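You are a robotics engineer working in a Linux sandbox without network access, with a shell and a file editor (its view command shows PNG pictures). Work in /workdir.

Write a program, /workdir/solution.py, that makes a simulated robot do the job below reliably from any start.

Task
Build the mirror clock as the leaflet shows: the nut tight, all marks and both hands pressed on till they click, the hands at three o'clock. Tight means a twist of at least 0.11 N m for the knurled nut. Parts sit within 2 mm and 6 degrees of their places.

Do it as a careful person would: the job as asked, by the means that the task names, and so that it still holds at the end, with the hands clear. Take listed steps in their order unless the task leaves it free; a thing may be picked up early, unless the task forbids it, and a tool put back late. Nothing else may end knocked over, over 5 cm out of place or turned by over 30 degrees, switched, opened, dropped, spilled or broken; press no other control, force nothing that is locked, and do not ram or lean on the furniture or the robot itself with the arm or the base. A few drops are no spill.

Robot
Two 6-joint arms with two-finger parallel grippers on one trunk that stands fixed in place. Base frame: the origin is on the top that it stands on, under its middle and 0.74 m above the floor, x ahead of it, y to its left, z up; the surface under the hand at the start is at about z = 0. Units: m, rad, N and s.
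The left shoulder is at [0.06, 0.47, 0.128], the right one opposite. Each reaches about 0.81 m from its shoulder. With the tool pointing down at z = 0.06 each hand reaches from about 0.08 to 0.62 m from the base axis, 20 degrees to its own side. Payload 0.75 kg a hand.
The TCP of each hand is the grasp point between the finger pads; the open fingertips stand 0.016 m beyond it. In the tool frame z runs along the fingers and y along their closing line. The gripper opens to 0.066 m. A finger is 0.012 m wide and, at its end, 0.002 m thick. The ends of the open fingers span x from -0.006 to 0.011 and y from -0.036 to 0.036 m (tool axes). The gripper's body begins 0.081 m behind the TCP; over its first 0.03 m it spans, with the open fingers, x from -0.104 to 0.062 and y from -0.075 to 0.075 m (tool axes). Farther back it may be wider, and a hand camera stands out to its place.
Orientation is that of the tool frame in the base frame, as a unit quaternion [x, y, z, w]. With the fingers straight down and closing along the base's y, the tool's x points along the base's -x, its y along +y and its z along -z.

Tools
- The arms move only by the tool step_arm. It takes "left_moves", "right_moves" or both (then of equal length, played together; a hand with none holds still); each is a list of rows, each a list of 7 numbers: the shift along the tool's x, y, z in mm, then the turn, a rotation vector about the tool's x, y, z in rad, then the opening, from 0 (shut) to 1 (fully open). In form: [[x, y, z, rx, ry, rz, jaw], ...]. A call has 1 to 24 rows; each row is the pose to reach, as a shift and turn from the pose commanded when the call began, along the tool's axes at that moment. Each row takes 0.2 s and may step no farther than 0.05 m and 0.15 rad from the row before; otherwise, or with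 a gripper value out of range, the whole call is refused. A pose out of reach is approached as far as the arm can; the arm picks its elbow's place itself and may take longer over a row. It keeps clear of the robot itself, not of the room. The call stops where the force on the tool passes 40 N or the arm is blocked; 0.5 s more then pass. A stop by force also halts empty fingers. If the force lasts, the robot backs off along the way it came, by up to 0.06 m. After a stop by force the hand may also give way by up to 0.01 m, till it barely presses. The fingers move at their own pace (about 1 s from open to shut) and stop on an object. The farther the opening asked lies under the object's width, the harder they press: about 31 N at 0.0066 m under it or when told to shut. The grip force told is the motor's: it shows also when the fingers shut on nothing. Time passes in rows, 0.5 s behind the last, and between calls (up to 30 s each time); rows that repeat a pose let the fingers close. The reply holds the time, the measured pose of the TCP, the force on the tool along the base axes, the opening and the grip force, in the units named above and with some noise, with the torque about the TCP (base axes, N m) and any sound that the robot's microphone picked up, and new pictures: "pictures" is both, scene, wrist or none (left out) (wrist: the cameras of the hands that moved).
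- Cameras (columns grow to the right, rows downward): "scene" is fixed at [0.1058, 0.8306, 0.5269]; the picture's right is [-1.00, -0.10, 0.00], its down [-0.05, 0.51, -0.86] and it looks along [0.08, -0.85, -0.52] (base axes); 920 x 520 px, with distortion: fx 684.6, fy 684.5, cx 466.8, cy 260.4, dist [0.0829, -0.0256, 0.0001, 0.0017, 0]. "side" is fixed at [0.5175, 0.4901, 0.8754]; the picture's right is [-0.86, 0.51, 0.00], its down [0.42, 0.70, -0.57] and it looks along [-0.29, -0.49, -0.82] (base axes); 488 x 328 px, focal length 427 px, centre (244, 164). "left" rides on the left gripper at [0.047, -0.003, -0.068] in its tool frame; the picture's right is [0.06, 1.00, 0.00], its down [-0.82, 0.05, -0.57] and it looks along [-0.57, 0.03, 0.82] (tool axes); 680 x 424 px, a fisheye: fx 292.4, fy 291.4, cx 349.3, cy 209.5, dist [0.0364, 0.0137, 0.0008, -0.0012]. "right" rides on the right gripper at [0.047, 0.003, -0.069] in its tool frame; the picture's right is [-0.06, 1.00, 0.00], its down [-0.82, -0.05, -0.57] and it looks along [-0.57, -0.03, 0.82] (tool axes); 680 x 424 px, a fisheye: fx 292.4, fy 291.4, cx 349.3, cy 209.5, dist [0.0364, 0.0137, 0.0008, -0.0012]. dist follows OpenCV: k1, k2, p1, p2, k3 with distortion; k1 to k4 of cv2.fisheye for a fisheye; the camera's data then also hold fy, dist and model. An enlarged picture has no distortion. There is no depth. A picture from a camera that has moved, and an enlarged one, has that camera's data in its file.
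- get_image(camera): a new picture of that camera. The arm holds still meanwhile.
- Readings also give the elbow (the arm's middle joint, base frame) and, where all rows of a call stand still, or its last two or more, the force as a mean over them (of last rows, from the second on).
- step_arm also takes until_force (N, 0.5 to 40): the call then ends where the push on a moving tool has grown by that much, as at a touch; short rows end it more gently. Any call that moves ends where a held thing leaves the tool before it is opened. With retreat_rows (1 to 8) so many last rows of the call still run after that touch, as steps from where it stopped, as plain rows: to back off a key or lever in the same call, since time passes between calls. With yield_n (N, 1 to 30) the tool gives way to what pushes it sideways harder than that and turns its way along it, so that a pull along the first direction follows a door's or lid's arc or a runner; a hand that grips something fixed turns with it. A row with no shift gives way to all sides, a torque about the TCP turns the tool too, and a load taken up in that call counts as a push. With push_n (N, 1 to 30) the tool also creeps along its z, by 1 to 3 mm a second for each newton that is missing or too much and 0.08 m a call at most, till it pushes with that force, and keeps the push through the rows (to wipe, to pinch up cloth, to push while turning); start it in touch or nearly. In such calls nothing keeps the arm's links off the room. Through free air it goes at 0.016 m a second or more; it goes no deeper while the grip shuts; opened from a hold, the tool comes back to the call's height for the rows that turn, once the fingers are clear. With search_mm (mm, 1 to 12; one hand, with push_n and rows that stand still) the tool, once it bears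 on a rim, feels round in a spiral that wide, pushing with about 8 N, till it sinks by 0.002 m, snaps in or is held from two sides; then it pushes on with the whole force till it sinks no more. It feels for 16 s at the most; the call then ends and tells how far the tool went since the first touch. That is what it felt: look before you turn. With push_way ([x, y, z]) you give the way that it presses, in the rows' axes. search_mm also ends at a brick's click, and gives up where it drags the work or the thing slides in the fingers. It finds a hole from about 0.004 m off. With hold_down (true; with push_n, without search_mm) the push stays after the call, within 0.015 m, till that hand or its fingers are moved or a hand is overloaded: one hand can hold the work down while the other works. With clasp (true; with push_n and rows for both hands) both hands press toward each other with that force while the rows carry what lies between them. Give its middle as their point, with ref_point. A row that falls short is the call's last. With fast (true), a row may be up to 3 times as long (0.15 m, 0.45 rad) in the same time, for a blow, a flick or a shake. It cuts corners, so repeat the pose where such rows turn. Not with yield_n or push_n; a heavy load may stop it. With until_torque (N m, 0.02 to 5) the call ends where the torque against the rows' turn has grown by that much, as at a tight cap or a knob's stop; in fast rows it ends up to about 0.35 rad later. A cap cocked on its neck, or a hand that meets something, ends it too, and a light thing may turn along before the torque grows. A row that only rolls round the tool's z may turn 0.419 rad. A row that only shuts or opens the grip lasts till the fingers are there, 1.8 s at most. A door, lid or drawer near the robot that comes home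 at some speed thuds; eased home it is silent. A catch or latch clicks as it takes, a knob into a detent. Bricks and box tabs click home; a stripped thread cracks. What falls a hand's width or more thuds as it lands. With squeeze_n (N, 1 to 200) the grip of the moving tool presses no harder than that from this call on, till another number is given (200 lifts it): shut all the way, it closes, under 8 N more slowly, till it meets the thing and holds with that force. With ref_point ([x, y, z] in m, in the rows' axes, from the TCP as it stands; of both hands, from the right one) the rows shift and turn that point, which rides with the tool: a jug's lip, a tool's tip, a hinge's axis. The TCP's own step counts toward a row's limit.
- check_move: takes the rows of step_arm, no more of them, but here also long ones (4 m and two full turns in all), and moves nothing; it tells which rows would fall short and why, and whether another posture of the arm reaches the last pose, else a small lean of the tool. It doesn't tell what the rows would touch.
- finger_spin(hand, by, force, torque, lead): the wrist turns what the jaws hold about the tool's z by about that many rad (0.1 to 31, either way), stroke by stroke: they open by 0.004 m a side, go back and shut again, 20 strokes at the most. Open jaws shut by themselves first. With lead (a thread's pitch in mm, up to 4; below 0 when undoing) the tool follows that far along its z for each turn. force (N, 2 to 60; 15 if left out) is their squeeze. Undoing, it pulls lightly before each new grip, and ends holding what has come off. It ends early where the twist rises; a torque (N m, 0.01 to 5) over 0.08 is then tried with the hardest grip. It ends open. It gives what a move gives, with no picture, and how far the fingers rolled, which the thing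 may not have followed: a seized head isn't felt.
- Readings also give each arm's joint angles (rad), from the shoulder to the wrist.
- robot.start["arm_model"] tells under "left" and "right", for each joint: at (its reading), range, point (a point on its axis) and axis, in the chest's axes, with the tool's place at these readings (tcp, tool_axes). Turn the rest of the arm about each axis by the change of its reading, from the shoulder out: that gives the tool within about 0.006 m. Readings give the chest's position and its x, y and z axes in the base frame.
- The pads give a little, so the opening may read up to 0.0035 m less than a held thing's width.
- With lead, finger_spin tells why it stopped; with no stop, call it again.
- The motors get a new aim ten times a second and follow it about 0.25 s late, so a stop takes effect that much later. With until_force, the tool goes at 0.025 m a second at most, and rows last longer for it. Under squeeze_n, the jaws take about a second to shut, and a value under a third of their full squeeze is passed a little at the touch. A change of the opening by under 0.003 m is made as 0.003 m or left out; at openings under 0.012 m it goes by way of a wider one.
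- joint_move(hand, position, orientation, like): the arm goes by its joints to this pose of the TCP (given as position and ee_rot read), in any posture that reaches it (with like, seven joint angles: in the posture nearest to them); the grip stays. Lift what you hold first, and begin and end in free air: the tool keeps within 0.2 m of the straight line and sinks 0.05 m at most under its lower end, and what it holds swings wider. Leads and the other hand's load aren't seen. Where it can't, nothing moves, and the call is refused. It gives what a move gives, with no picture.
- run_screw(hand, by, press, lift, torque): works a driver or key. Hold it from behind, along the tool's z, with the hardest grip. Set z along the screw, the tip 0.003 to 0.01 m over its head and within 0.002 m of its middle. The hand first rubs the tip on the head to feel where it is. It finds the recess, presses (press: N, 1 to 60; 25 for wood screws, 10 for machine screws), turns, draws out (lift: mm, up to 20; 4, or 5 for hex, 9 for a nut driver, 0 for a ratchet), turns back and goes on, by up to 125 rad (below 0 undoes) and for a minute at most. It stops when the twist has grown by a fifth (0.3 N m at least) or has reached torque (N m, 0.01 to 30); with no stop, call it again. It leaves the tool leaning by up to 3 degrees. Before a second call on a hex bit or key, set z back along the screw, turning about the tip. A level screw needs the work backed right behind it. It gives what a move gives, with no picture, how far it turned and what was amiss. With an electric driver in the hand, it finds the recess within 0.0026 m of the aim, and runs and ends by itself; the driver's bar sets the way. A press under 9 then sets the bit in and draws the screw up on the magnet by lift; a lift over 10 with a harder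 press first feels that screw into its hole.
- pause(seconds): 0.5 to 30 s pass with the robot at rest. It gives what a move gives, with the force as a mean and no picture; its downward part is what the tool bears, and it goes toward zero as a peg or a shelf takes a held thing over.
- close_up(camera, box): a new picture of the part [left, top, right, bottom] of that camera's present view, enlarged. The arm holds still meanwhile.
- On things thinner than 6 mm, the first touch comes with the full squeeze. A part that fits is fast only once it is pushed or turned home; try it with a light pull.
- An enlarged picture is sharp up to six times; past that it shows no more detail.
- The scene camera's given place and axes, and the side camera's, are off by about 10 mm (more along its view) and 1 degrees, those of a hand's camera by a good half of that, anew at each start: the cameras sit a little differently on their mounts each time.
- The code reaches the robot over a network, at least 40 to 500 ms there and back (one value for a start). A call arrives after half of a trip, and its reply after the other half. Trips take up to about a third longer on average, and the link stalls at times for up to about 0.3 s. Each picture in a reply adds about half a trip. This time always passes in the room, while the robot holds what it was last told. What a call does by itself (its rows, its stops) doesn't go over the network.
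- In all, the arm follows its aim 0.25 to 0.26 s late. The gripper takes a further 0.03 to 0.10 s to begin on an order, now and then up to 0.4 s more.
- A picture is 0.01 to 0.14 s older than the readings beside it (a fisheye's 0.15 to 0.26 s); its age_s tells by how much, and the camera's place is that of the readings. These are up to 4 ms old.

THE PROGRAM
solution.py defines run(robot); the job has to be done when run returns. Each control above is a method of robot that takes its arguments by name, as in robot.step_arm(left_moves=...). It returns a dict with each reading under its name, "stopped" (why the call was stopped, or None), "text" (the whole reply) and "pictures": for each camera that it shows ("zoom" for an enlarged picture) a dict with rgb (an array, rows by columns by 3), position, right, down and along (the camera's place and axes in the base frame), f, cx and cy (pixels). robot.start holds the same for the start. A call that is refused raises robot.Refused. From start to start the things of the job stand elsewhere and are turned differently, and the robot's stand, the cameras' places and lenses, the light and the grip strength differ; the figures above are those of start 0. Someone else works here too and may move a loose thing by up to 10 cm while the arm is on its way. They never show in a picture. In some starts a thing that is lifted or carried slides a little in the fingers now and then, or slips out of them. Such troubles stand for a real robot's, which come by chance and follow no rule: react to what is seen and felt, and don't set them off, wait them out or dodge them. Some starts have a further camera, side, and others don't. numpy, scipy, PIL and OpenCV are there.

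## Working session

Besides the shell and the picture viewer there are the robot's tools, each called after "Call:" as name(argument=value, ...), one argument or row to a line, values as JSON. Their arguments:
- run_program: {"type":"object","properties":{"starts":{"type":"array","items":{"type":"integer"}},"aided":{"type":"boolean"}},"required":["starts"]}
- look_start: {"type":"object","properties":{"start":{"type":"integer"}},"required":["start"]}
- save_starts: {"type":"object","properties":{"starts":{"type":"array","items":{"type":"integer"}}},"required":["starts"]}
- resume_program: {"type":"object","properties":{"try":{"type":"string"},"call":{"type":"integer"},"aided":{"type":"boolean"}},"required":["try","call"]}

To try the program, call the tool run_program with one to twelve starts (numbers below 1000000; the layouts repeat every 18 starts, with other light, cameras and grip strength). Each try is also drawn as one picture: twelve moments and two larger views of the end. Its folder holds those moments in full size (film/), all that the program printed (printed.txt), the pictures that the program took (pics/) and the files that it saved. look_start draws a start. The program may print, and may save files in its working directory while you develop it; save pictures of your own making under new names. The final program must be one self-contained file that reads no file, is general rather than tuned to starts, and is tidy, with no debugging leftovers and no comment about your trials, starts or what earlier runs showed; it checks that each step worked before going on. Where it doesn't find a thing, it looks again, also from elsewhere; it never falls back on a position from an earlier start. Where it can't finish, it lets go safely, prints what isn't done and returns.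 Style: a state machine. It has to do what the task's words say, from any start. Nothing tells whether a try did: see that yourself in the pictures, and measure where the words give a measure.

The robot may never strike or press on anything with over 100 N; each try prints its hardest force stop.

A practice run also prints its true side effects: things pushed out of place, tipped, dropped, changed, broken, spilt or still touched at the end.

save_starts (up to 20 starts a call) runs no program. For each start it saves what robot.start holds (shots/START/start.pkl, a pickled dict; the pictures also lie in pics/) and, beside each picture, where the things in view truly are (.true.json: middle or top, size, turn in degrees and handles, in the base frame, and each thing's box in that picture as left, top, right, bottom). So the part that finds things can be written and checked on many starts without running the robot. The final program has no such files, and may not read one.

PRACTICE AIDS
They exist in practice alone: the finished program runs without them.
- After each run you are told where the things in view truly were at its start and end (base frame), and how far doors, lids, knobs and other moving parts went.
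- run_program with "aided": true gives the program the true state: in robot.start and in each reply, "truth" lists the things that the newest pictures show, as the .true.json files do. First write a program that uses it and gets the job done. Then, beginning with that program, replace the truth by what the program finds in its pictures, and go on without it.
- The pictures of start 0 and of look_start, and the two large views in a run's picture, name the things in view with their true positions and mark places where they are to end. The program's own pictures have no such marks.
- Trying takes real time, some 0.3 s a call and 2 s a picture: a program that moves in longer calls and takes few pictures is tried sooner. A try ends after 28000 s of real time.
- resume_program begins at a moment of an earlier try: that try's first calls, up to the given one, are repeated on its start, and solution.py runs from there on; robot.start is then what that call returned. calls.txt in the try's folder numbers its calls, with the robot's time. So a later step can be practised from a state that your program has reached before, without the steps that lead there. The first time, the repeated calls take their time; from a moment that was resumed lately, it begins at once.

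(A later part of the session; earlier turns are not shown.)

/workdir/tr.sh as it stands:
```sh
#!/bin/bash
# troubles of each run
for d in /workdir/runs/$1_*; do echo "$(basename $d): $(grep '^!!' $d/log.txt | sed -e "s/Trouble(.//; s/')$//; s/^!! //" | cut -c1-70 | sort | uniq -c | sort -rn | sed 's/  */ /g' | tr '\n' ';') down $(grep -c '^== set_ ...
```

Call:
run_program(
  starts=[36,37,38,39,40,41,42,43,44,45,46,47],
)

```text
start 36: the program ran to its end; ended at 1123 s after 799 calls; force stops 0; side effects: none; picture: runs/019_start36/film.png
truly, at the start (base frame, m): centre rosette middle [0.378, 0.243, 0.013], turned -49.0 degrees; yellow round mark middle [0.259, -0.241, 0.016], turned -152.0 degrees; green round mark middle [0.287, -0.365, 0.011], turned -179.0 degrees; red diamond mark middle [0.32, -0.182, 0.016], turned -39.0 degrees; green round mark middle [0.157, -0.162, 0.011], turned -91.0 degrees; yellow round mark middle [0.165, -0.278, 0.012], turned -74.0 degrees; red diamond mark middle [0.215, -0.24, 0.016], turned 12.0 degrees; yellow round mark middle [0.272, 0.162, 0.016], turned 29.0 degrees; green round mark middle [0.27, 0.22, 0.016], turned 46.0 degrees; red diamond mark middle [0.159, 0.359, 0.008], turned -61.0 degrees; green round mark middle [0.117, 0.213, 0.008], turned 60.0 degrees; yellow round mark middle [0.218, 0.183, 0.016], turned 1.0 degrees; red diamond mark middle [0.115, 0.106, 0.008], turned -130.0 degrees; knurled nut middle [0.374, -0.329, 0.013], turned 102.0 degrees; hour hand middle [0.372, 0.149, 0.013], turned 147.0 degrees; minute hand middle [0.399, -0.249, 0.015], turned 155.0 degrees
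truly, at the end (base frame, m): centre rosette middle [0.305, -0.009, 0.041], turned -90.0 degrees; yellow round mark middle [0.389, -0.059, 0.039], turned -147.0 degrees; green round mark middle [0.354, -0.094, 0.039], turned 50.0 degrees; red diamond mark middle [0.403, -0.01, 0.039], turned 0.0 degrees; green round mark middle [0.257, -0.093, 0.039], turned -38.0 degrees; yellow round mark middle [0.221, -0.058, 0.039], turned -12.0 degrees; red diamond mark middle [0.305, -0.107, 0.039], turned -90.0 degrees; yellow round mark middle [0.222, 0.039, 0.039], turned 25.0 degrees; green round mark middle [0.258, 0.075, 0.039], turned 40.0 degrees; red diamond mark middle [0.209, -0.009, 0.039], turned -179.0 degrees; green round mark middle [0.355, 0.074, 0.039], turned 85.0 degrees; yellow round mark middle [0.39, 0.038, 0.039], turned 3.0 degrees; red diamond mark middle [0.306, 0.087, 0.039], turned -91.0 degrees; knurled nut middle [0.306, -0.01, 0.05], turned 122.0 degrees; hour hand middle [0.305, -0.034, 0.062], turned -90.0 degrees; minute hand middle [0.341, -0.01, 0.073], turned -90.0 degrees
The clock is built.
t1123 calls 799 pics 154

start 37: the program ran to its end; ended at 1035 s after 734 calls; force stops 0; side effects: none; picture: runs/019_start37/film.png
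truly, at the start (base frame, m): centre rosette middle [0.285, 0.342, 0.011], turned 59.0 degrees; yellow round mark middle [0.165, -0.214, 0.016], turned 111.0 degrees; green round mark middle [0.193, -0.264, 0.016], turned -115.0 degrees; red diamond mark middle [0.22, -0.182, 0.016], turned -39.0 degrees; green round mark middle [0.118, -0.18, 0.016], turned -22.0 degrees; yellow round mark middle [0.121, -0.271, 0.016], turned 161.0 degrees; red diamond mark middle [0.11, -0.225, 0.016], turned -14.0 degrees; yellow round mark middle [0.172, 0.162, 0.016], turned 29.0 degrees; green round mark middle [0.17, 0.22, 0.016], turned 46.0 degrees; red diamond mark middle [0.173, 0.297, 0.016], turned -23.0 degrees; green round mark middle [0.067, 0.326, 0.012], turned -46.0 degrees; yellow round mark middle [0.093, 0.249, 0.016], turned 129.0 degrees; red diamond mark middle [0.084, 0.155, 0.016], turned -171.0 degrees; knurled nut middle [0.229, -0.348, 0.013], turned 86.0 degrees; hour hand middle [0.293, 0.155, 0.013], turned -135.0 degrees; minute hand middle [0.308, -0.191, 0.015], turned -147.0 degrees
truly, at the end (base frame, m): centre rosette middle [0.205, -0.009, 0.041], turned 91.0 degrees; yellow round mark middle [0.122, -0.058, 0.039], turned 118.0 degrees; green round mark middle [0.255, -0.093, 0.039], turned 13.0 degrees; red diamond mark middle [0.303, -0.008, 0.039], turned -89.0 degrees; green round mark middle [0.158, -0.093, 0.039], turned -27.0 degrees; yellow round mark middle [0.29, -0.057, 0.039], turned 163.0 degrees; red diamond mark middle [0.206, -0.106, 0.039], turned -89.0 degrees; yellow round mark middle [0.121, 0.039, 0.039], turned 27.0 degrees; green round mark middle [0.254, 0.075, 0.039], turned -67.0 degrees; red diamond mark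 middle [0.109, -0.01, 0.039], turned 0.0 degrees; green round mark middle [0.157, 0.075, 0.039], turned -43.0 degrees; yellow round mark middle [0.289, 0.04, 0.039], turned 139.0 degrees; red diamond mark middle [0.205, 0.088, 0.039], turned -90.0 degrees; knurled nut middle [0.206, -0.009, 0.05], turned 103.0 degrees; hour hand middle [0.206, -0.033, 0.062], turned -90.0 degrees; minute hand middle [0.242, -0.009, 0.073], turned -90.0 degrees
The clock is built.
t1035 calls 734 pics 150

start 38: the program ran to its end; ended at 1451 s after 842 calls; force stops 0; side effects: none; picture: runs/019_start38/film.png
truly, at the start (base frame, m): centre rosette middle [0.375, 0.244, 0.013], turned -153.0 degrees; yellow round mark middle [0.222, -0.242, 0.016], turned -73.0 degrees; green round mark middle [0.251, -0.309, 0.016], turned -4.0 degrees; red diamond mark middle [0.27, -0.182, 0.016], turned -39.0 degrees; green round mark middle [0.172, -0.161, 0.016], turned -154.0 degrees; yellow round mark middle [0.106, -0.338, 0.011], turned -86.0 degrees; red diamond mark middle [0.165, -0.24, 0.016], turned 12.0 degrees; yellow round mark middle [0.198, 0.143, 0.016], turned 57.0 degrees; green round mark middle [0.24, 0.236, 0.016], turned 86.0 degrees; red diamond mark middle [0.22, 0.28, 0.016], turned 63.0 degrees; green round mark middle [-0.006, 0.322, 0.008], turned 106.0 degrees; yellow round mark middle [0.115, 0.223, 0.012], turned 101.0 degrees; red diamond mark middle [0.037, 0.097, 0.008], turned -117.0 degrees; knurled nut middle [0.318, -0.265, 0.013], turned 115.0 degrees; hour hand middle [0.297, 0.192, 0.013], turned -65.0 degrees; minute hand middle [0.388, -0.183, 0.015], turned -75.0 degrees
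truly, at the end (base frame, m): centre rosette middle [0.255, -0.009, 0.041], turned -161.0 degrees; yellow round mark middle [0.34, -0.057, 0.039], turned -70.0 degrees; green round mark middle [0.304, -0.093, 0.039], turned 8.0 degrees; red diamond mark middle [0.352, -0.008, 0.039], turned -89.0 degrees; green round mark middle [0.207, -0.094, 0.039], turned -159.0 degrees; yellow round mark middle [0.172, -0.059, 0.039], turned 94.0 degrees; red diamond mark middle [0.256, -0.106, 0.039], turned 1.0 degrees; yellow round mark middle [0.17, 0.038, 0.039], turned 51.0 degrees; green round mark middle [0.303, 0.075, 0.039], turned 86.0 degrees; red diamond mark middle [0.158, -0.01, 0.039], turned 91.0 degrees; green round mark middle [0.206, 0.074, 0.039], turned 135.0 degrees; yellow round mark middle [0.338, 0.04, 0.039], turned -144.0 degrees; red diamond mark middle [0.254, 0.088, 0.039], turned -180.0 degrees; knurled nut middle [0.255, -0.009, 0.05], turned 131.0 degrees; hour hand middle [0.256, -0.033, 0.062], turned -89.0 degrees; minute hand middle [0.291, -0.009, 0.073], turned -89.0 degrees
The clock is built.
t1451 calls 842 pics 150

start 39: the program ran to its end; ended at 947 s after 734 calls; force stops 0; side effects: none; picture: runs/019_start39/film.png
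truly, at the start (base frame, m): centre rosette middle [0.306, 0.305, 0.013], turned -141.0 degrees; yellow round mark middle [0.222, -0.242, 0.016], turned -73.0 degrees; green round mark middle [0.238, -0.29, 0.016], turned 42.0 degrees; red diamond mark middle [0.292, -0.2, 0.016], turned 155.0 degrees; green round mark middle [0.145, -0.185, 0.016], turned 174.0 degrees; yellow round mark middle [0.205, -0.36, 0.012], turned 115.0 degrees; red diamond mark middle [0.127, -0.239, 0.016], turned 63.0 degrees; yellow round mark middle [0.222, 0.162, 0.016], turned 29.0 degrees; green round mark middle [0.225, 0.257, 0.016], turned -64.0 degrees; red diamond mark middle [0.223, 0.314, 0.016], turned -40.0 degrees; green round mark middle [0.15, 0.287, 0.016], turned 140.0 degrees; yellow round mark middle [0.024, 0.186, 0.008], turned -64.0 degrees; red diamond mark middle [0.052, 0.108, 0.008], turned 30.0 degrees; knurled nut middle [0.285, -0.28, 0.013], turned -90.0 degrees; hour hand middle [0.299, 0.163, 0.013], turned 106.0 degrees; minute hand middle [0.346, -0.235, 0.015], turned -170.0 degrees
truly, at the end (base frame, m): centre rosette middle [0.255, -0.014, 0.041], turned -162.0 degrees; yellow round mark middle [0.171, -0.062, 0.039], turned -51.0 degrees; green round mark middle [0.304, -0.098, 0.039], turned 60.0 degrees; red diamond mark middle [0.352, -0.014, 0.039], turned -180.0 degrees; green round mark middle [0.207, -0.098, 0.039], turned 168.0 degrees; yellow round mark middle [0.339, -0.062, 0.039], turned 159.0 degrees; red diamond mark middle [0.255, -0.111, 0.039], turned 0.0 degrees; yellow round mark middle [0.171, 0.035, 0.039], turned 24.0 degrees; green round mark middle [0.304, 0.07, 0.039], turned -69.0 degrees; red diamond mark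 middle [0.158, -0.014, 0.039], turned 0.0 degrees; green round mark middle [0.207, 0.07, 0.039], turned 129.0 degrees; yellow round mark middle [0.339, 0.035, 0.039], turned -32.0 degrees; red diamond mark middle [0.255, 0.083, 0.039], turned 0.0 degrees; knurled nut middle [0.255, -0.014, 0.05], turned -78.0 degrees; hour hand middle [0.256, -0.038, 0.062], turned -89.0 degrees; minute hand middle [0.291, -0.013, 0.073], turned -90.0 degrees
The clock is built.
t947 calls 734 pics 140

start 40: the program ran to its end; ended at 1161 s after 807 calls; force stops 0; side effects: none; picture: runs/019_start40/film.png
truly, at the start (base frame, m): centre rosette middle [0.403, 0.262, 0.013], turned 17.0 degrees; yellow round mark middle [0.272, -0.292, 0.016], turned -73.0 degrees; green round mark middle [0.274, -0.352, 0.016], turned -56.0 degrees; red diamond mark middle [0.32, -0.232, 0.016], turned -39.0 degrees; green round mark middle [0.246, -0.235, 0.016], turned -163.0 degrees; yellow round mark middle [0.202, -0.351, 0.016], turned -22.0 degrees; red diamond mark middle [0.154, -0.277, 0.01], turned 100.0 degrees; yellow round mark middle [0.272, 0.112, 0.016], turned 29.0 degrees; green round mark middle [0.262, 0.215, 0.016], turned -163.0 degrees; red diamond mark middle [0.277, 0.289, 0.013], turned 74.0 degrees; green round mark middle [0.185, 0.239, 0.016], turned -43.0 degrees; yellow round mark middle [0.06, 0.162, 0.008], turned 127.0 degrees; red diamond mark middle [0.057, 0.071, 0.008], turned -61.0 degrees; knurled nut middle [0.381, -0.365, 0.013], turned -31.0 degrees; hour hand middle [0.404, 0.153, 0.013], turned 29.0 degrees; minute hand middle [0.415, -0.286, 0.015], turned -164.0 degrees
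truly, at the end (base frame, m): centre rosette middle [0.304, -0.061, 0.041], turned 18.0 degrees; yellow round mark middle [0.388, -0.11, 0.039], turned -111.0 degrees; green round mark middle [0.255, -0.145, 0.039], turned -166.0 degrees; red diamond mark middle [0.401, -0.062, 0.039], turned -1.0 degrees; green round mark middle [0.352, -0.145, 0.039], turned -167.0 degrees; yellow round mark middle [0.22, -0.109, 0.039], turned -4.0 degrees; red diamond mark middle [0.304, -0.158, 0.039], turned 180.0 degrees; yellow round mark middle [0.389, -0.013, 0.039], turned 28.0 degrees; green round mark middle [0.257, 0.023, 0.039], turned -176.0 degrees; red diamond mark middle [0.305, 0.036, 0.039], turned 90.0 degrees; green round mark middle [0.354, 0.023, 0.039], turned -41.0 degrees; yellow round mark middle [0.221, -0.012, 0.039], turned 138.0 degrees; red diamond mark middle [0.207, -0.06, 0.039], turned -90.0 degrees; knurled nut middle [0.304, -0.061, 0.05], turned -19.0 degrees; hour hand middle [0.304, -0.085, 0.062], turned -90.0 degrees; minute hand middle [0.34, -0.061, 0.073], turned -91.0 degrees
The clock is built.
t1161 calls 807 pics 150

start 41: the program ran to its end; ended at 1088 s after 751 calls; force stops 0; side effects: none; picture: runs/019_start41/film.png
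truly, at the start (base frame, m): centre rosette middle [0.352, 0.383, 0.012], turned -26.0 degrees; yellow round mark middle [0.272, -0.192, 0.016], turned -73.0 degrees; green round mark middle [0.271, -0.244, 0.016], turned -137.0 degrees; red diamond mark middle [0.339, -0.174, 0.016], turned -97.0 degrees; green round mark middle [0.196, -0.13, 0.016], turned 65.0 degrees; yellow round mark middle [0.205, -0.286, 0.016], turned 0.0 degrees; red diamond mark middle [0.215, -0.19, 0.016], turned 12.0 degrees; yellow round mark middle [0.284, 0.189, 0.016], turned -8.0 degrees; green round mark middle [0.29, 0.253, 0.016], turned 34.0 degrees; red diamond mark middle [0.28, 0.334, 0.016], turned -4.0 degrees; green round mark middle [0.166, 0.358, 0.012], turned -150.0 degrees; yellow round mark middle [0.121, 0.293, 0.008], turned -74.0 degrees; red diamond mark middle [0.164, 0.21, 0.011], turned -48.0 degrees; knurled nut middle [0.32, -0.308, 0.009], turned 164.0 degrees; hour hand middle [0.385, 0.239, 0.013], turned 89.0 degrees; minute hand middle [0.414, -0.163, 0.015], turned -161.0 degrees
truly, at the end (base frame, m): centre rosette middle [0.307, 0.041, 0.041], turned 19.0 degrees; yellow round mark middle [0.392, -0.006, 0.039], turned -65.0 degrees; green round mark middle [0.357, -0.042, 0.039], turned -131.0 degrees; red diamond mark middle [0.21, 0.039, 0.039], turned -90.0 degrees; green round mark middle [0.26, -0.044, 0.039], turned 62.0 degrees; yellow round mark middle [0.224, -0.009, 0.039], turned 13.0 degrees; red diamond mark middle [0.309, -0.056, 0.039], turned 91.0 degrees; yellow round mark middle [0.222, 0.088, 0.039], turned -2.0 degrees; green round mark middle [0.354, 0.125, 0.039], turned 30.0 degrees; red diamond mark middle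 [0.404, 0.042, 0.039], turned -89.0 degrees; green round mark middle [0.257, 0.124, 0.039], turned 135.0 degrees; yellow round mark middle [0.39, 0.091, 0.039], turned -52.0 degrees; red diamond mark middle [0.306, 0.138, 0.039], turned -89.0 degrees; knurled nut middle [0.307, 0.041, 0.05], turned -55.0 degrees; hour hand middle [0.308, 0.017, 0.062], turned -89.0 degrees; minute hand middle [0.343, 0.041, 0.073], turned -89.0 degrees
The clock is built.
t1088 calls 751 pics 140

start 42: the program ran to its end; ended at 1111 s after 857 calls; force stops 1, the hardest at 40 N; side effects: none; picture: runs/019_start42/film.png
truly, at the start (base frame, m): centre rosette middle [0.368, 0.317, 0.005], turned -2.0 degrees; yellow round mark middle [0.272, -0.292, 0.016], turned -73.0 degrees; green round mark middle [0.29, -0.343, 0.016], turned 90.0 degrees; red diamond mark middle [0.335, -0.262, 0.016], turned -25.0 degrees; green round mark middle [0.193, -0.239, 0.016], turned 61.0 degrees; yellow round mark middle [0.203, -0.372, 0.016], turned 21.0 degrees; red diamond mark middle [0.199, -0.314, 0.016], turned 66.0 degrees; yellow round mark middle [0.272, 0.112, 0.016], turned 29.0 degrees; green round mark middle [0.27, 0.17, 0.016], turned 46.0 degrees; red diamond mark middle [0.27, 0.23, 0.016], turned 63.0 degrees; green round mark middle [0.186, 0.342, 0.008], turned 118.0 degrees; yellow round mark middle [0.041, 0.123, 0.008], turned 36.0 degrees; red diamond mark middle [0.204, 0.149, 0.016], turned 91.0 degrees; knurled nut middle [0.335, -0.33, 0.013], turned -90.0 degrees; hour hand middle [0.378, 0.136, 0.013], turned 6.0 degrees; minute hand middle [0.41, -0.257, 0.015], turned 126.0 degrees
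truly, at the end (base frame, m): centre rosette middle [0.294, -0.048, 0.041], turned -83.0 degrees; yellow round mark middle [0.377, -0.1, 0.039], turned -32.0 degrees; green round mark middle [0.341, -0.134, 0.039], turned 94.0 degrees; red diamond mark middle [0.391, -0.051, 0.039], turned -1.0 degrees; green round mark middle [0.244, -0.132, 0.039], turned 58.0 degrees; yellow round mark middle [0.209, -0.096, 0.039], turned 45.0 degrees; red diamond mark middle [0.292, -0.146, 0.039], turned 89.0 degrees; yellow round mark middle [0.379, -0.003, 0.039], turned 38.0 degrees; green round mark middle [0.345, 0.034, 0.039], turned 119.0 degrees; red diamond mark middle [0.197, -0.047, 0.039], turned 88.0 degrees; green round mark middle [0.248, 0.036, 0.039], turned 107.0 degrees; yellow round mark middle [0.212, 0.001, 0.039], turned 39.0 degrees; red diamond mark middle [0.297, 0.048, 0.039], turned 89.0 degrees; knurled nut middle [0.294, -0.049, 0.05], turned -80.0 degrees; hour hand middle [0.294, -0.073, 0.062], turned -91.0 degrees; minute hand middle [0.33, -0.05, 0.073], turned -92.0 degrees
The clock is built.
t1111 calls 857 pics 144

start 43: the program ran to its end; ended at 1240 s after 783 calls; force stops 0; side effects: none; picture: runs/019_start43/film.png
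truly, at the start (base frame, m): centre rosette middle [0.324, 0.349, 0.01], turned 21.0 degrees; yellow round mark middle [0.234, -0.254, 0.016], turned 22.0 degrees; green round mark middle [0.224, -0.302, 0.016], turned -56.0 degrees; red diamond mark middle [0.288, -0.185, 0.016], turned -97.0 degrees; green round mark middle [0.155, -0.213, 0.016], turned 20.0 degrees; yellow round mark middle [0.129, -0.359, 0.012], turned -100.0 degrees; red diamond mark middle [0.12, -0.261, 0.014], turned 96.0 degrees; yellow round mark middle [0.222, 0.162, 0.016], turned 29.0 degrees; green round mark middle [0.204, 0.213, 0.016], turned 71.0 degrees; red diamond mark middle [0.191, 0.317, 0.016], turned -87.0 degrees; green round mark middle [0.156, 0.243, 0.016], turned 133.0 degrees; yellow round mark middle [0.015, 0.129, 0.008], turned 120.0 degrees; red diamond mark middle [0.133, 0.16, 0.016], turned -169.0 degrees; knurled nut middle [0.313, -0.312, 0.013], turned -155.0 degrees; hour hand middle [0.3, 0.18, 0.013], turned -41.0 degrees; minute hand middle [0.388, -0.211, 0.015], turned -135.0 degrees
truly, at the end (base frame, m): centre rosette middle [0.255, -0.018, 0.041], turned -91.0 degrees; yellow round mark middle [0.171, -0.065, 0.039], turned 36.0 degrees; green round mark middle [0.303, -0.102, 0.039], turned 8.0 degrees; red diamond mark middle [0.353, -0.019, 0.039], turned -90.0 degrees; green round mark middle [0.206, -0.101, 0.039], turned 13.0 degrees; yellow round mark middle [0.339, -0.067, 0.039], turned -67.0 degrees; red diamond mark middle [0.254, -0.115, 0.039], turned 0.0 degrees; yellow round mark middle [0.172, 0.032, 0.039], turned 22.0 degrees; green round mark middle [0.305, 0.066, 0.039], turned 68.0 degrees; red diamond mark middle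 [0.159, -0.016, 0.039], turned -91.0 degrees; green round mark middle [0.208, 0.067, 0.039], turned 129.0 degrees; yellow round mark middle [0.34, 0.03, 0.039], turned 127.0 degrees; red diamond mark middle [0.257, 0.079, 0.039], turned 179.0 degrees; knurled nut middle [0.256, -0.018, 0.05], turned -135.0 degrees; hour hand middle [0.255, -0.042, 0.062], turned -91.0 degrees; minute hand middle [0.291, -0.018, 0.073], turned -91.0 degrees
The clock is built.
t1239 calls 783 pics 136

start 44: the program ran to its end; ended at 1280 s after 858 calls; force stops 0; side effects: none; picture: runs/019_start44/film.png
truly, at the start (base frame, m): centre rosette middle [0.431, 0.294, 0.013], turned -27.0 degrees; yellow round mark middle [0.272, -0.192, 0.016], turned -73.0 degrees; green round mark middle [0.231, -0.281, 0.016], turned 12.0 degrees; red diamond mark middle [0.343, -0.122, 0.016], turned -179.0 degrees; green round mark middle [0.19, -0.106, 0.016], turned -157.0 degrees; yellow round mark middle [0.165, -0.302, 0.012], turned 156.0 degrees; red diamond mark middle [0.163, -0.151, 0.012], turned 29.0 degrees; yellow round mark middle [0.272, 0.187, 0.016], turned 98.0 degrees; green round mark middle [0.267, 0.291, 0.016], turned -32.0 degrees; red diamond mark middle [0.276, 0.359, 0.016], turned -77.0 degrees; green round mark middle [0.156, 0.375, 0.011], turned -87.0 degrees; yellow round mark middle [0.2, 0.293, 0.016], turned -13.0 degrees; red diamond mark middle [0.065, 0.154, 0.008], turned 163.0 degrees; knurled nut middle [0.313, -0.256, 0.013], turned 106.0 degrees; hour hand middle [0.335, 0.225, 0.013], turned -1.0 degrees; minute hand middle [0.389, -0.141, 0.015], turned -1.0 degrees
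truly, at the end (base frame, m): centre rosette middle [0.303, 0.039, 0.041], turned -126.0 degrees; yellow round mark middle [0.218, -0.009, 0.039], turned -53.0 degrees; green round mark middle [0.254, -0.045, 0.039], turned 26.0 degrees; red diamond mark middle [0.205, 0.039, 0.039], turned -180.0 degrees; green round mark middle [0.351, -0.045, 0.039], turned -166.0 degrees; yellow round mark middle [0.386, -0.01, 0.039], turned 91.0 degrees; red diamond mark middle [0.302, -0.058, 0.039], turned -90.0 degrees; yellow round mark middle [0.387, 0.087, 0.039], turned 106.0 degrees; green round mark middle [0.254, 0.123, 0.039], turned -98.0 degrees; red diamond mark middle [0.399, 0.039, 0.039], turned -90.0 degrees; green round mark middle [0.351, 0.123, 0.039], turned 62.0 degrees; yellow round mark middle [0.219, 0.088, 0.039], turned -26.0 degrees; red diamond mark middle [0.303, 0.136, 0.039], turned 179.0 degrees; knurled nut middle [0.302, 0.039, 0.05], turned 132.0 degrees; hour hand middle [0.303, 0.015, 0.062], turned -90.0 degrees; minute hand middle [0.338, 0.039, 0.073], turned -90.0 degrees
The clock is built.
t1280 calls 858 pics 182

start 45: the program ran to its end; ended at 1069 s after 751 calls; force stops 0; side effects: none; picture: runs/019_start45/film.png
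truly, at the start (base frame, m): centre rosette middle [0.429, 0.35, 0.013], turned 175.0 degrees; yellow round mark middle [0.271, -0.178, 0.016], turned 83.0 degrees; green round mark middle [0.295, -0.293, 0.016], turned 138.0 degrees; red diamond mark middle [0.344, -0.136, 0.016], turned -83.0 degrees; green round mark middle [0.182, -0.107, 0.016], turned 85.0 degrees; yellow round mark middle [0.187, -0.266, 0.016], turned -119.0 degrees; red diamond mark middle [0.205, -0.177, 0.016], turned -15.0 degrees; yellow round mark middle [0.28, 0.217, 0.016], turned 83.0 degrees; green round mark middle [0.27, 0.27, 0.016], turned 46.0 degrees; red diamond mark middle [0.28, 0.37, 0.016], turned -132.0 degrees; green round mark middle [0.195, 0.421, 0.008], turned 166.0 degrees; yellow round mark middle [0.149, 0.277, 0.008], turned -122.0 degrees; red diamond mark middle [0.12, 0.152, 0.008], turned 176.0 degrees; knurled nut middle [0.325, -0.195, 0.013], turned 17.0 degrees; hour hand middle [0.344, 0.228, 0.013], turned 157.0 degrees; minute hand middle [0.396, -0.185, 0.015], turned -170.0 degrees
truly, at the end (base frame, m): centre rosette middle [0.305, 0.041, 0.041], turned 128.0 degrees; yellow round mark middle [0.391, -0.005, 0.039], turned 26.0 degrees; green round mark middle [0.356, -0.042, 0.039], turned 154.0 degrees; red diamond mark middle [0.208, 0.038, 0.039], turned -89.0 degrees; green round mark middle [0.259, -0.045, 0.039], turned 87.0 degrees; yellow round mark middle [0.223, -0.01, 0.039], turned -105.0 degrees; red diamond mark middle [0.308, -0.056, 0.039], turned 2.0 degrees; yellow round mark middle [0.22, 0.087, 0.039], turned 63.0 degrees; green round mark middle [0.351, 0.126, 0.039], turned 39.0 degrees; red diamond mark middle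 [0.402, 0.044, 0.039], turned -178.0 degrees; green round mark middle [0.254, 0.123, 0.039], turned 114.0 degrees; yellow round mark middle [0.388, 0.092, 0.039], turned -107.0 degrees; red diamond mark middle [0.302, 0.138, 0.039], turned -179.0 degrees; knurled nut middle [0.305, 0.041, 0.05], turned 43.0 degrees; hour hand middle [0.307, 0.017, 0.062], turned -87.0 degrees; minute hand middle [0.341, 0.042, 0.073], turned -88.0 degrees
The clock is built.
t1069 calls 751 pics 134

start 46: the program ran to its end; ended at 1083 s after 783 calls; force stops 0; side effects: none; picture: runs/019_start46/film.png
truly, at the start (base frame, m): centre rosette middle [0.311, 0.328, 0.013], turned 13.0 degrees; yellow round mark middle [0.222, -0.242, 0.016], turned -73.0 degrees; green round mark middle [0.218, -0.342, 0.016], turned 86.0 degrees; red diamond mark middle [0.28, -0.212, 0.016], turned -90.0 degrees; green round mark middle [0.156, -0.185, 0.016], turned 61.0 degrees; yellow round mark middle [0.126, -0.317, 0.016], turned -103.0 degrees; red diamond mark middle [0.165, -0.24, 0.016], turned 12.0 degrees; yellow round mark middle [0.222, 0.162, 0.016], turned 29.0 degrees; green round mark middle [0.22, 0.22, 0.016], turned 46.0 degrees; red diamond mark middle [0.189, 0.289, 0.016], turned 65.0 degrees; green round mark middle [0.136, 0.291, 0.016], turned -76.0 degrees; yellow round mark middle [0.021, 0.196, 0.008], turned 86.0 degrees; red diamond mark middle [0.064, 0.115, 0.008], turned -113.0 degrees; knurled nut middle [0.285, -0.28, 0.013], turned -90.0 degrees; hour hand middle [0.261, 0.162, 0.013], turned 87.0 degrees; minute hand middle [0.382, -0.241, 0.015], turned -168.0 degrees
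truly, at the end (base frame, m): centre rosette middle [0.253, -0.019, 0.041], turned -18.0 degrees; yellow round mark middle [0.337, -0.068, 0.039], turned -103.0 degrees; green round mark middle [0.302, -0.103, 0.039], turned 96.0 degrees; red diamond mark middle [0.35, -0.019, 0.039], turned -90.0 degrees; green round mark middle [0.205, -0.103, 0.039], turned 63.0 degrees; yellow round mark middle [0.169, -0.068, 0.039], turned -95.0 degrees; red diamond mark middle [0.253, -0.116, 0.039], turned 0.0 degrees; yellow round mark middle [0.17, 0.029, 0.039], turned -18.0 degrees; green round mark middle [0.302, 0.065, 0.039], turned 49.0 degrees; red diamond mark middle [0.156, -0.019, 0.039], turned 90.0 degrees; green round mark middle [0.205, 0.065, 0.039], turned -75.0 degrees; yellow round mark middle [0.338, 0.029, 0.039], turned 123.0 degrees; red diamond mark middle [0.254, 0.078, 0.039], turned -1.0 degrees; knurled nut middle [0.253, -0.019, 0.05], turned -80.0 degrees; hour hand middle [0.253, -0.043, 0.062], turned -91.0 degrees; minute hand middle [0.289, -0.02, 0.073], turned -91.0 degrees
The clock is built.
t1083 calls 783 pics 154

start 47: the program ran to its end; ended at 1248 s after 1005 calls; force stops 0; side effects: none; picture: runs/019_start47/film.png
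truly, at the start (base frame, m): centre rosette middle [0.427, 0.195, 0.013], turned -176.0 degrees; yellow round mark middle [0.272, -0.342, 0.016], turned -73.0 degrees; green round mark middle [0.232, -0.467, 0.011], turned 177.0 degrees; red diamond mark middle [0.348, -0.274, 0.016], turned -6.0 degrees; green round mark middle [0.213, -0.27, 0.016], turned 97.0 degrees; yellow round mark middle [0.177, -0.466, 0.011], turned -173.0 degrees; red diamond mark middle [0.215, -0.34, 0.016], turned 12.0 degrees; yellow round mark middle [0.272, 0.062, 0.016], turned 29.0 degrees; green round mark middle [0.27, 0.12, 0.016], turned 46.0 degrees; red diamond mark middle [0.27, 0.18, 0.016], turned 63.0 degrees; green round mark middle [0.218, 0.205, 0.016], turned 152.0 degrees; yellow round mark middle [0.115, 0.109, 0.008], turned 101.0 degrees; red diamond mark middle [0.164, 0.095, 0.012], turned -160.0 degrees; knurled nut middle [0.333, -0.454, 0.011], turned -72.0 degrees; hour hand middle [0.325, 0.081, 0.013], turned 117.0 degrees; minute hand middle [0.396, -0.335, 0.015], turned -170.0 degrees
truly, at the end (base frame, m): centre rosette middle [0.301, -0.119, 0.041], turned -90.0 degrees; yellow round mark middle [0.385, -0.168, 0.039], turned -66.0 degrees; green round mark middle [0.349, -0.203, 0.039], turned -102.0 degrees; red diamond mark middle [0.398, -0.119, 0.039], turned 0.0 degrees; green round mark middle [0.252, -0.203, 0.039], turned 106.0 degrees; yellow round mark middle [0.217, -0.168, 0.039], turned -119.0 degrees; red diamond mark middle [0.301, -0.216, 0.039], turned 0.0 degrees; yellow round mark middle [0.385, -0.071, 0.039], turned 18.0 degrees; green round mark middle [0.349, -0.035, 0.039], turned -8.0 degrees; red diamond mark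 middle [0.204, -0.119, 0.039], turned 90.0 degrees; green round mark middle [0.252, -0.035, 0.039], turned 148.0 degrees; yellow round mark middle [0.217, -0.071, 0.039], turned 106.0 degrees; red diamond mark middle [0.301, -0.022, 0.039], turned -90.0 degrees; knurled nut middle [0.301, -0.119, 0.05], turned 58.0 degrees; hour hand middle [0.301, -0.143, 0.062], turned -90.0 degrees; minute hand middle [0.337, -0.119, 0.073], turned -90.0 degrees
The clock is built.
t1248 calls 1005 pics 182
```

```bash
cd /workdir; ./tr.sh 019; grep -v '^  \[' runs/019_start42/log.txt | sed -n '/== look . rosette/,/== look . hour/p' | grep -v 'settled\|glance' | cut -c1-170 | head -150
```

```text
019_start36:  down 3 surv 1 short 0 cal max 2.8 v
019_start37:  down 1 surv 1 short 0 cal max 2.1 v
019_start38:  down 2 surv 1 short 0 cal max 2.3 v
019_start39:  down 0 surv 1 short 0 cal max 2.8 v
019_start40:  down 1 surv 1 short 0 cal max 3.8 v
019_start41:  1 pick the fingers did not close on the part; down 1 surv 1 short 0 cal max 3.8 v
019_start42:  down 0 surv 1 short 0 cal max 3.1 v
019_start43:  down 1 surv 1 short 0 cal max 3.1 v
019_start44:  3 carry the part does not come to rest over its seat; down 3 surv 1 short 0 cal max 3.3 v
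019_start45:  1 pick the fingers did not close on the part; 1 insert the part does not go in; down 0 surv 1 short 0 cal max 4.4 v
019_start46:  down 0 surv 1 short 0 cal max 3.8 v
019_start47:  1 pick the part is out of reach; down 5 surv 1 short 0 cal max 2.4 v
== look l rosette t562 call476 w1552 at [367.3, 318.1, 14.0]
recognise rosette s0.96 [374.0, 320.1, 0.0] t0.1 y15.3
== pick l rosette t566 call480 w1564
  grasp l c4.6 [374.3, 320.0, 3.5] t5.7 y-20.7 head0.08 w0.0523 held [-0.7, 0.0, -3.5] t5.8 y36.0
== carry l rosette t575 call485 w1578
seating [311.5, -58.6, 41.1] t5.8 y-108.2
dial [311.6, -56.5, 36.6] t0.1 y-0.1
measure rosette s0.88 [311.5, -55.7, 88.2] t0.4 y-72.0 guess-off [-0.3, 0.8, 0.6, 1.3, -1.3, 2.5]
held [-2.1, 0.5, -3.3] t5.8 y36.1
seating [310.6, -58.1, 40.1] t5.8 y-108.3
== insert l rosette t580 call489 w1597
   bear 3 off [-0.2, -0.2, 0.6, 3.5, 1.0, 1.7]
   bear 3 off [-0.2, -0.2, 0.5, 0.7, 1.4, 1.5]
   bear 0 off [-0.0, 0.1, 0.2, -0.0, -0.0, -0.0]
== check l rosette t596 call501 w1648
dial [311.8, -56.6, 36.7] t0.0 y-0.2
measure rosette s0.89 [311.7, -56.1, 36.9] t0.5 y-0.1 guess-off [-0.1, 0.5, 0.3, -7.4, -3.3, 2.0]
seated [-0.1, 0.5, 0.3] t0.5 y0.1
== choose l rosette t598 call505 w1659
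  no grasp
  grasp r c0.0 [340.1, -328.9, 12.9] t0.0 y30.0 head0.06 w0.025 held [0.0, 0.0, -3.5] t0.0 y-30.0
== look r nut t606 call506 w1668 at [340.1, -328.9, 14.0]
recognise nut s0.86 [339.8, -327.1, 10.8] t0.3 y-0.7
== pick r nut t608 call510 w1678
  grasp r c0.0 [339.8, -327.1, 14.3] t0.0 y29.3 head0.04 w0.025 held [0.0, 0.0, -3.5] t0.3 y-30.0
== carry r nut t618 call516 w1694
seating [312.5, -55.8, 50.0] t0.2 y49.8
dial [311.9, -57.9, 36.3] t0.1 y-0.2
measure nut s0.91 [311.3, -57.8, 85.9] t0.6 y21.3 guess-off [-0.0, 0.4, -0.1, 3.5, -7.7, 22.8]
held [-0.9, 0.3, -3.4] t0.7 y-28.7
seating [312.8, -57.5, 49.7] t0.7 y48.4
== insert r nut t622 call520 w1712
   bear 3 off [-1.9, -2.1, 20.6, -9.4, 1.8, -7.4]
   bear 3 off [-0.0, -0.5, 5.3, -3.1, 1.6, 1.2]
   bear 3 off [0.1, -0.5, 5.4, -0.5, 0.5, 1.0]
   bear 0 off [-0.1, 0.1, -0.1, 1.8, 0.8, -0.0]
== screw r nut t638 call532 w1758
   roll q5 -2.587 torque [0.11, -0.02, -0.14]
dial [311.8, -58.4, 36.6] t0.2 y-0.3
measure nut s0.92 [311.9, -58.6, 51.6] t0.3 y2.6 guess-off [0.1, -0.3, -1.0, -2.8, 4.9, 49.7]
seated [0.1, -0.3, 5.0] t0.3 y2.8
   bear 4 off [0.4, -0.4, 5.3, 8.3, 2.2, -2.5]
   roll q5 2.594 torque [0.06, -0.09, 0.17]
   bear 0 off [-0.1, 0.1, -0.0, -0.1, 0.2, -5.7]
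   roll q5 -2.592 torque [0.11, -0.08, -0.12]
dial [312.0, -58.0, 36.5] t0.2 y-0.3
measure nut s0.91 [312.1, -58.3, 50.9] t0.2 y-4.2 guess-off [0.1, -0.3, -0.6, -1.4, 2.9, -68.3]
seated [0.1, -0.3, 4.4] t0.2 y-3.9
   bear 4 off [-0.4, -0.8, 3.5, 6.7, -0.2, -2.7]
   roll q5 2.594 torque [0.17, -0.08, 0.16]
   bear 0 off [-0.1, 0.2, 0.0, 0.0, 0.0, -1.4]
   roll q5 -2.588 torque [0.11, -0.06, -0.12]
dial [311.9, -58.6, 37.3] t0.2 y-0.2
measure nut s0.92 [312.0, -58.5, 50.0] t0.5 y-1.3 guess-off [0.1, 0.0, -1.7, -1.7, 8.1, -19.2]
seated [0.1, -0.0, 2.7] t0.5 y-1.1
   bear 4 off [-0.1, -0.5, 2.8, 3.9, 3.3, -0.2]
   roll q5 2.59 torque [0.06, -0.17, 0.14]
   bear 0 off [-0.1, 0.1, 0.0, -0.0, 0.2, -7.0]
   roll q5 -2.587 torque [-0.05, 0.05, -0.12]
dial [312.0, -58.4, 36.6] t0.2 y-0.3
measure nut s0.91 [311.9, -58.6, 49.6] t0.1 y5.1 guess-off [-0.0, -0.2, 0.3, -0.4, 2.0, 93.5]
seated [-0.0, -0.2, 3.0] t0.1 y5.4
   bear 4 off [0.2, -0.2, 3.6, 4.3, 1.4, -2.1]
   roll q5 2.594 torque [0.15, -0.14, 0.16]
   bear 0 off [-0.1, 0.1, 0.0, 1.4, 1.5, -5.7]
   roll q5 -2.585 torque [-0.08, 0.04, -0.12]
dial [311.9, -58.3, 36.5] t0.2 y-0.3
measure nut s0.90 [311.9, -58.6, 48.8] t0.2 y-2.4 guess-off [-0.0, -0.3, -0.7, -2.2, 3.4, -37.4]
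seated [0.0, -0.3, 2.3] t0.2 y-2.1
   bear 4 off [1.2, 0.1, 3.0, 9.5, -3.6, -4.7]
   roll q5 2.594 torque [-0.07, 0.12, 0.12]
   bear 0 off [-0.1, 0.1, 0.0, -0.0, 0.1, -4.3]
   roll q5 -2.587 torque [-0.07, 0.02, -0.15]
dial [311.9, -58.2, 36.4] t0.2 y-0.3
measure nut s0.90 [311.8, -58.5, 48.1] t0.2 y1.5 guess-off [-0.0, -0.3, -0.6, 0.2, 6.6, 31.5]
seated [-0.0, -0.3, 1.7] t0.4 y1.8
   bear 4 off [0.1, -0.4, 1.6, 4.7, -0.6, -3.0]
   roll q5 2.59 torque [0.01, -0.16, 0.15]
   bear 0 off [-0.1, 0.2, -0.1, -0.1, 0.1, -4.2]
   roll q5 -2.581 torque [-0.06, 0.06, -0.13]
dial [312.0, -58.3, 36.5] t0.2 y-0.2
measure nut s0.91 [311.9, -58.5, 47.4] t0.2 y5.8 guess-off [-0.0, -0.2, -0.8, 2.0, 6.1, 105.8]
seated [-0.0, -0.2, 0.9] t0.4 y6.1
   bear 4 off [-0.4, -0.5, 0.4, 6.6, -0.2, -2.9]
   roll q5 2.595 torque [0.16, 0.07, 0.15]
   bear 0 off [-0.1, 0.0, -0.1, -0.1, 0.1, -4.2]
   roll q5 -2.587 torque [0.09, -0.09, -0.1]
dial [311.6, -58.3, 36.7] t0.2 y-0.3
measure nut s0.91 [311.6, -58.6, 47.2] t0.1 y-8.3 guess-off [0.1, -0.3, -0.4, 0.4, 4.2, -140.9]
seated [0.1, -0.3, 0.5] t0.2 y-8.1
   bear 4 off [0.5, -0.1, 0.8, 9.0, -1.8, -1.7]
   roll q5 -1.15 torque [-0.03, 0.13, -0.17]
   roll q5 -2.573 torque [0.0, -0.1, -0.11]
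dial [301.4, -46.6, 36.6] t0.2 y-2.5
measure nut s0.87 [301.3, -46.9, 47.1] t0.1 y-8.9 guess-off [-0.0, -0.3, 0.0, 0.9, 4.6, -110.1]
seated [-0.0, -0.3, 0.5] t0.3 y-6.3
   bear 4 off [-0.1, -0.6, 1.1, 3.3, -3.9, -4.4]
   roll q5 -2.005 torque [-0.12, -0.05, 0.18]
   bear 0 off [-0.1, 0.1, -0.1, 0.1, 2.1, -3.9]
   roll q5 -2.585 torque [0.02, 0.06, -0.14]
dial [301.4, -46.6, 36.6] t0.2 y-2.5
measure nut s0.91 [301.4, -46.8, 46.9] t0.1 y2.0 guess-off [0.0, -0.1, -0.1, 0.3, 0.5, 78.4]
seated [0.0, -0.1, 0.4] t0.0 y4.5
   bear 4 off [-0.3, -0.9, -0.5, -1.1, -2.9, -2.4]
   roll q5 -0.946 torque [0.05, -0.11, -0.47]
   bear 0 off [-0.1, 0.7, -0.4, 5.7, 0.7, 14.3]
   roll q5 -2.574 torque [0.12, -0.03, -0.14]
dial [301.4, -45.8, 36.2] t0.2 y-1.9
measure nut s0.89 [301.4, -46.1, 46.6] t0.4 y-0.3 guess-off [0.0, -0.3, -0.0, -1.8, 7.8, 28.4]
seated [0.0, -0.3, 0.4] t0.5 y1.6
   bear 4 off [0.5, -0.2, 0.3, 0.5, -0.6, 1.4]
   roll q5 -2.477 torque [0.01, -0.09, -0.18]
   bear 0 off [-0.1, 0.2, 0.2, 1.6, 2.2, 4.5]
== check r nut t885 call695 w2726
== choose r nut t885 call695 w2726
  grasp l c4.6 [357.5, 144.4, 12.6] t11.5 y0.0 head0.83 w0.0165 held [-1.3, 0.0, -3.4] t11.5 y0.0
  no grasp
== look l hour hand t895 call697 w2746 at [380.9, 144.4, 14.0]
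```

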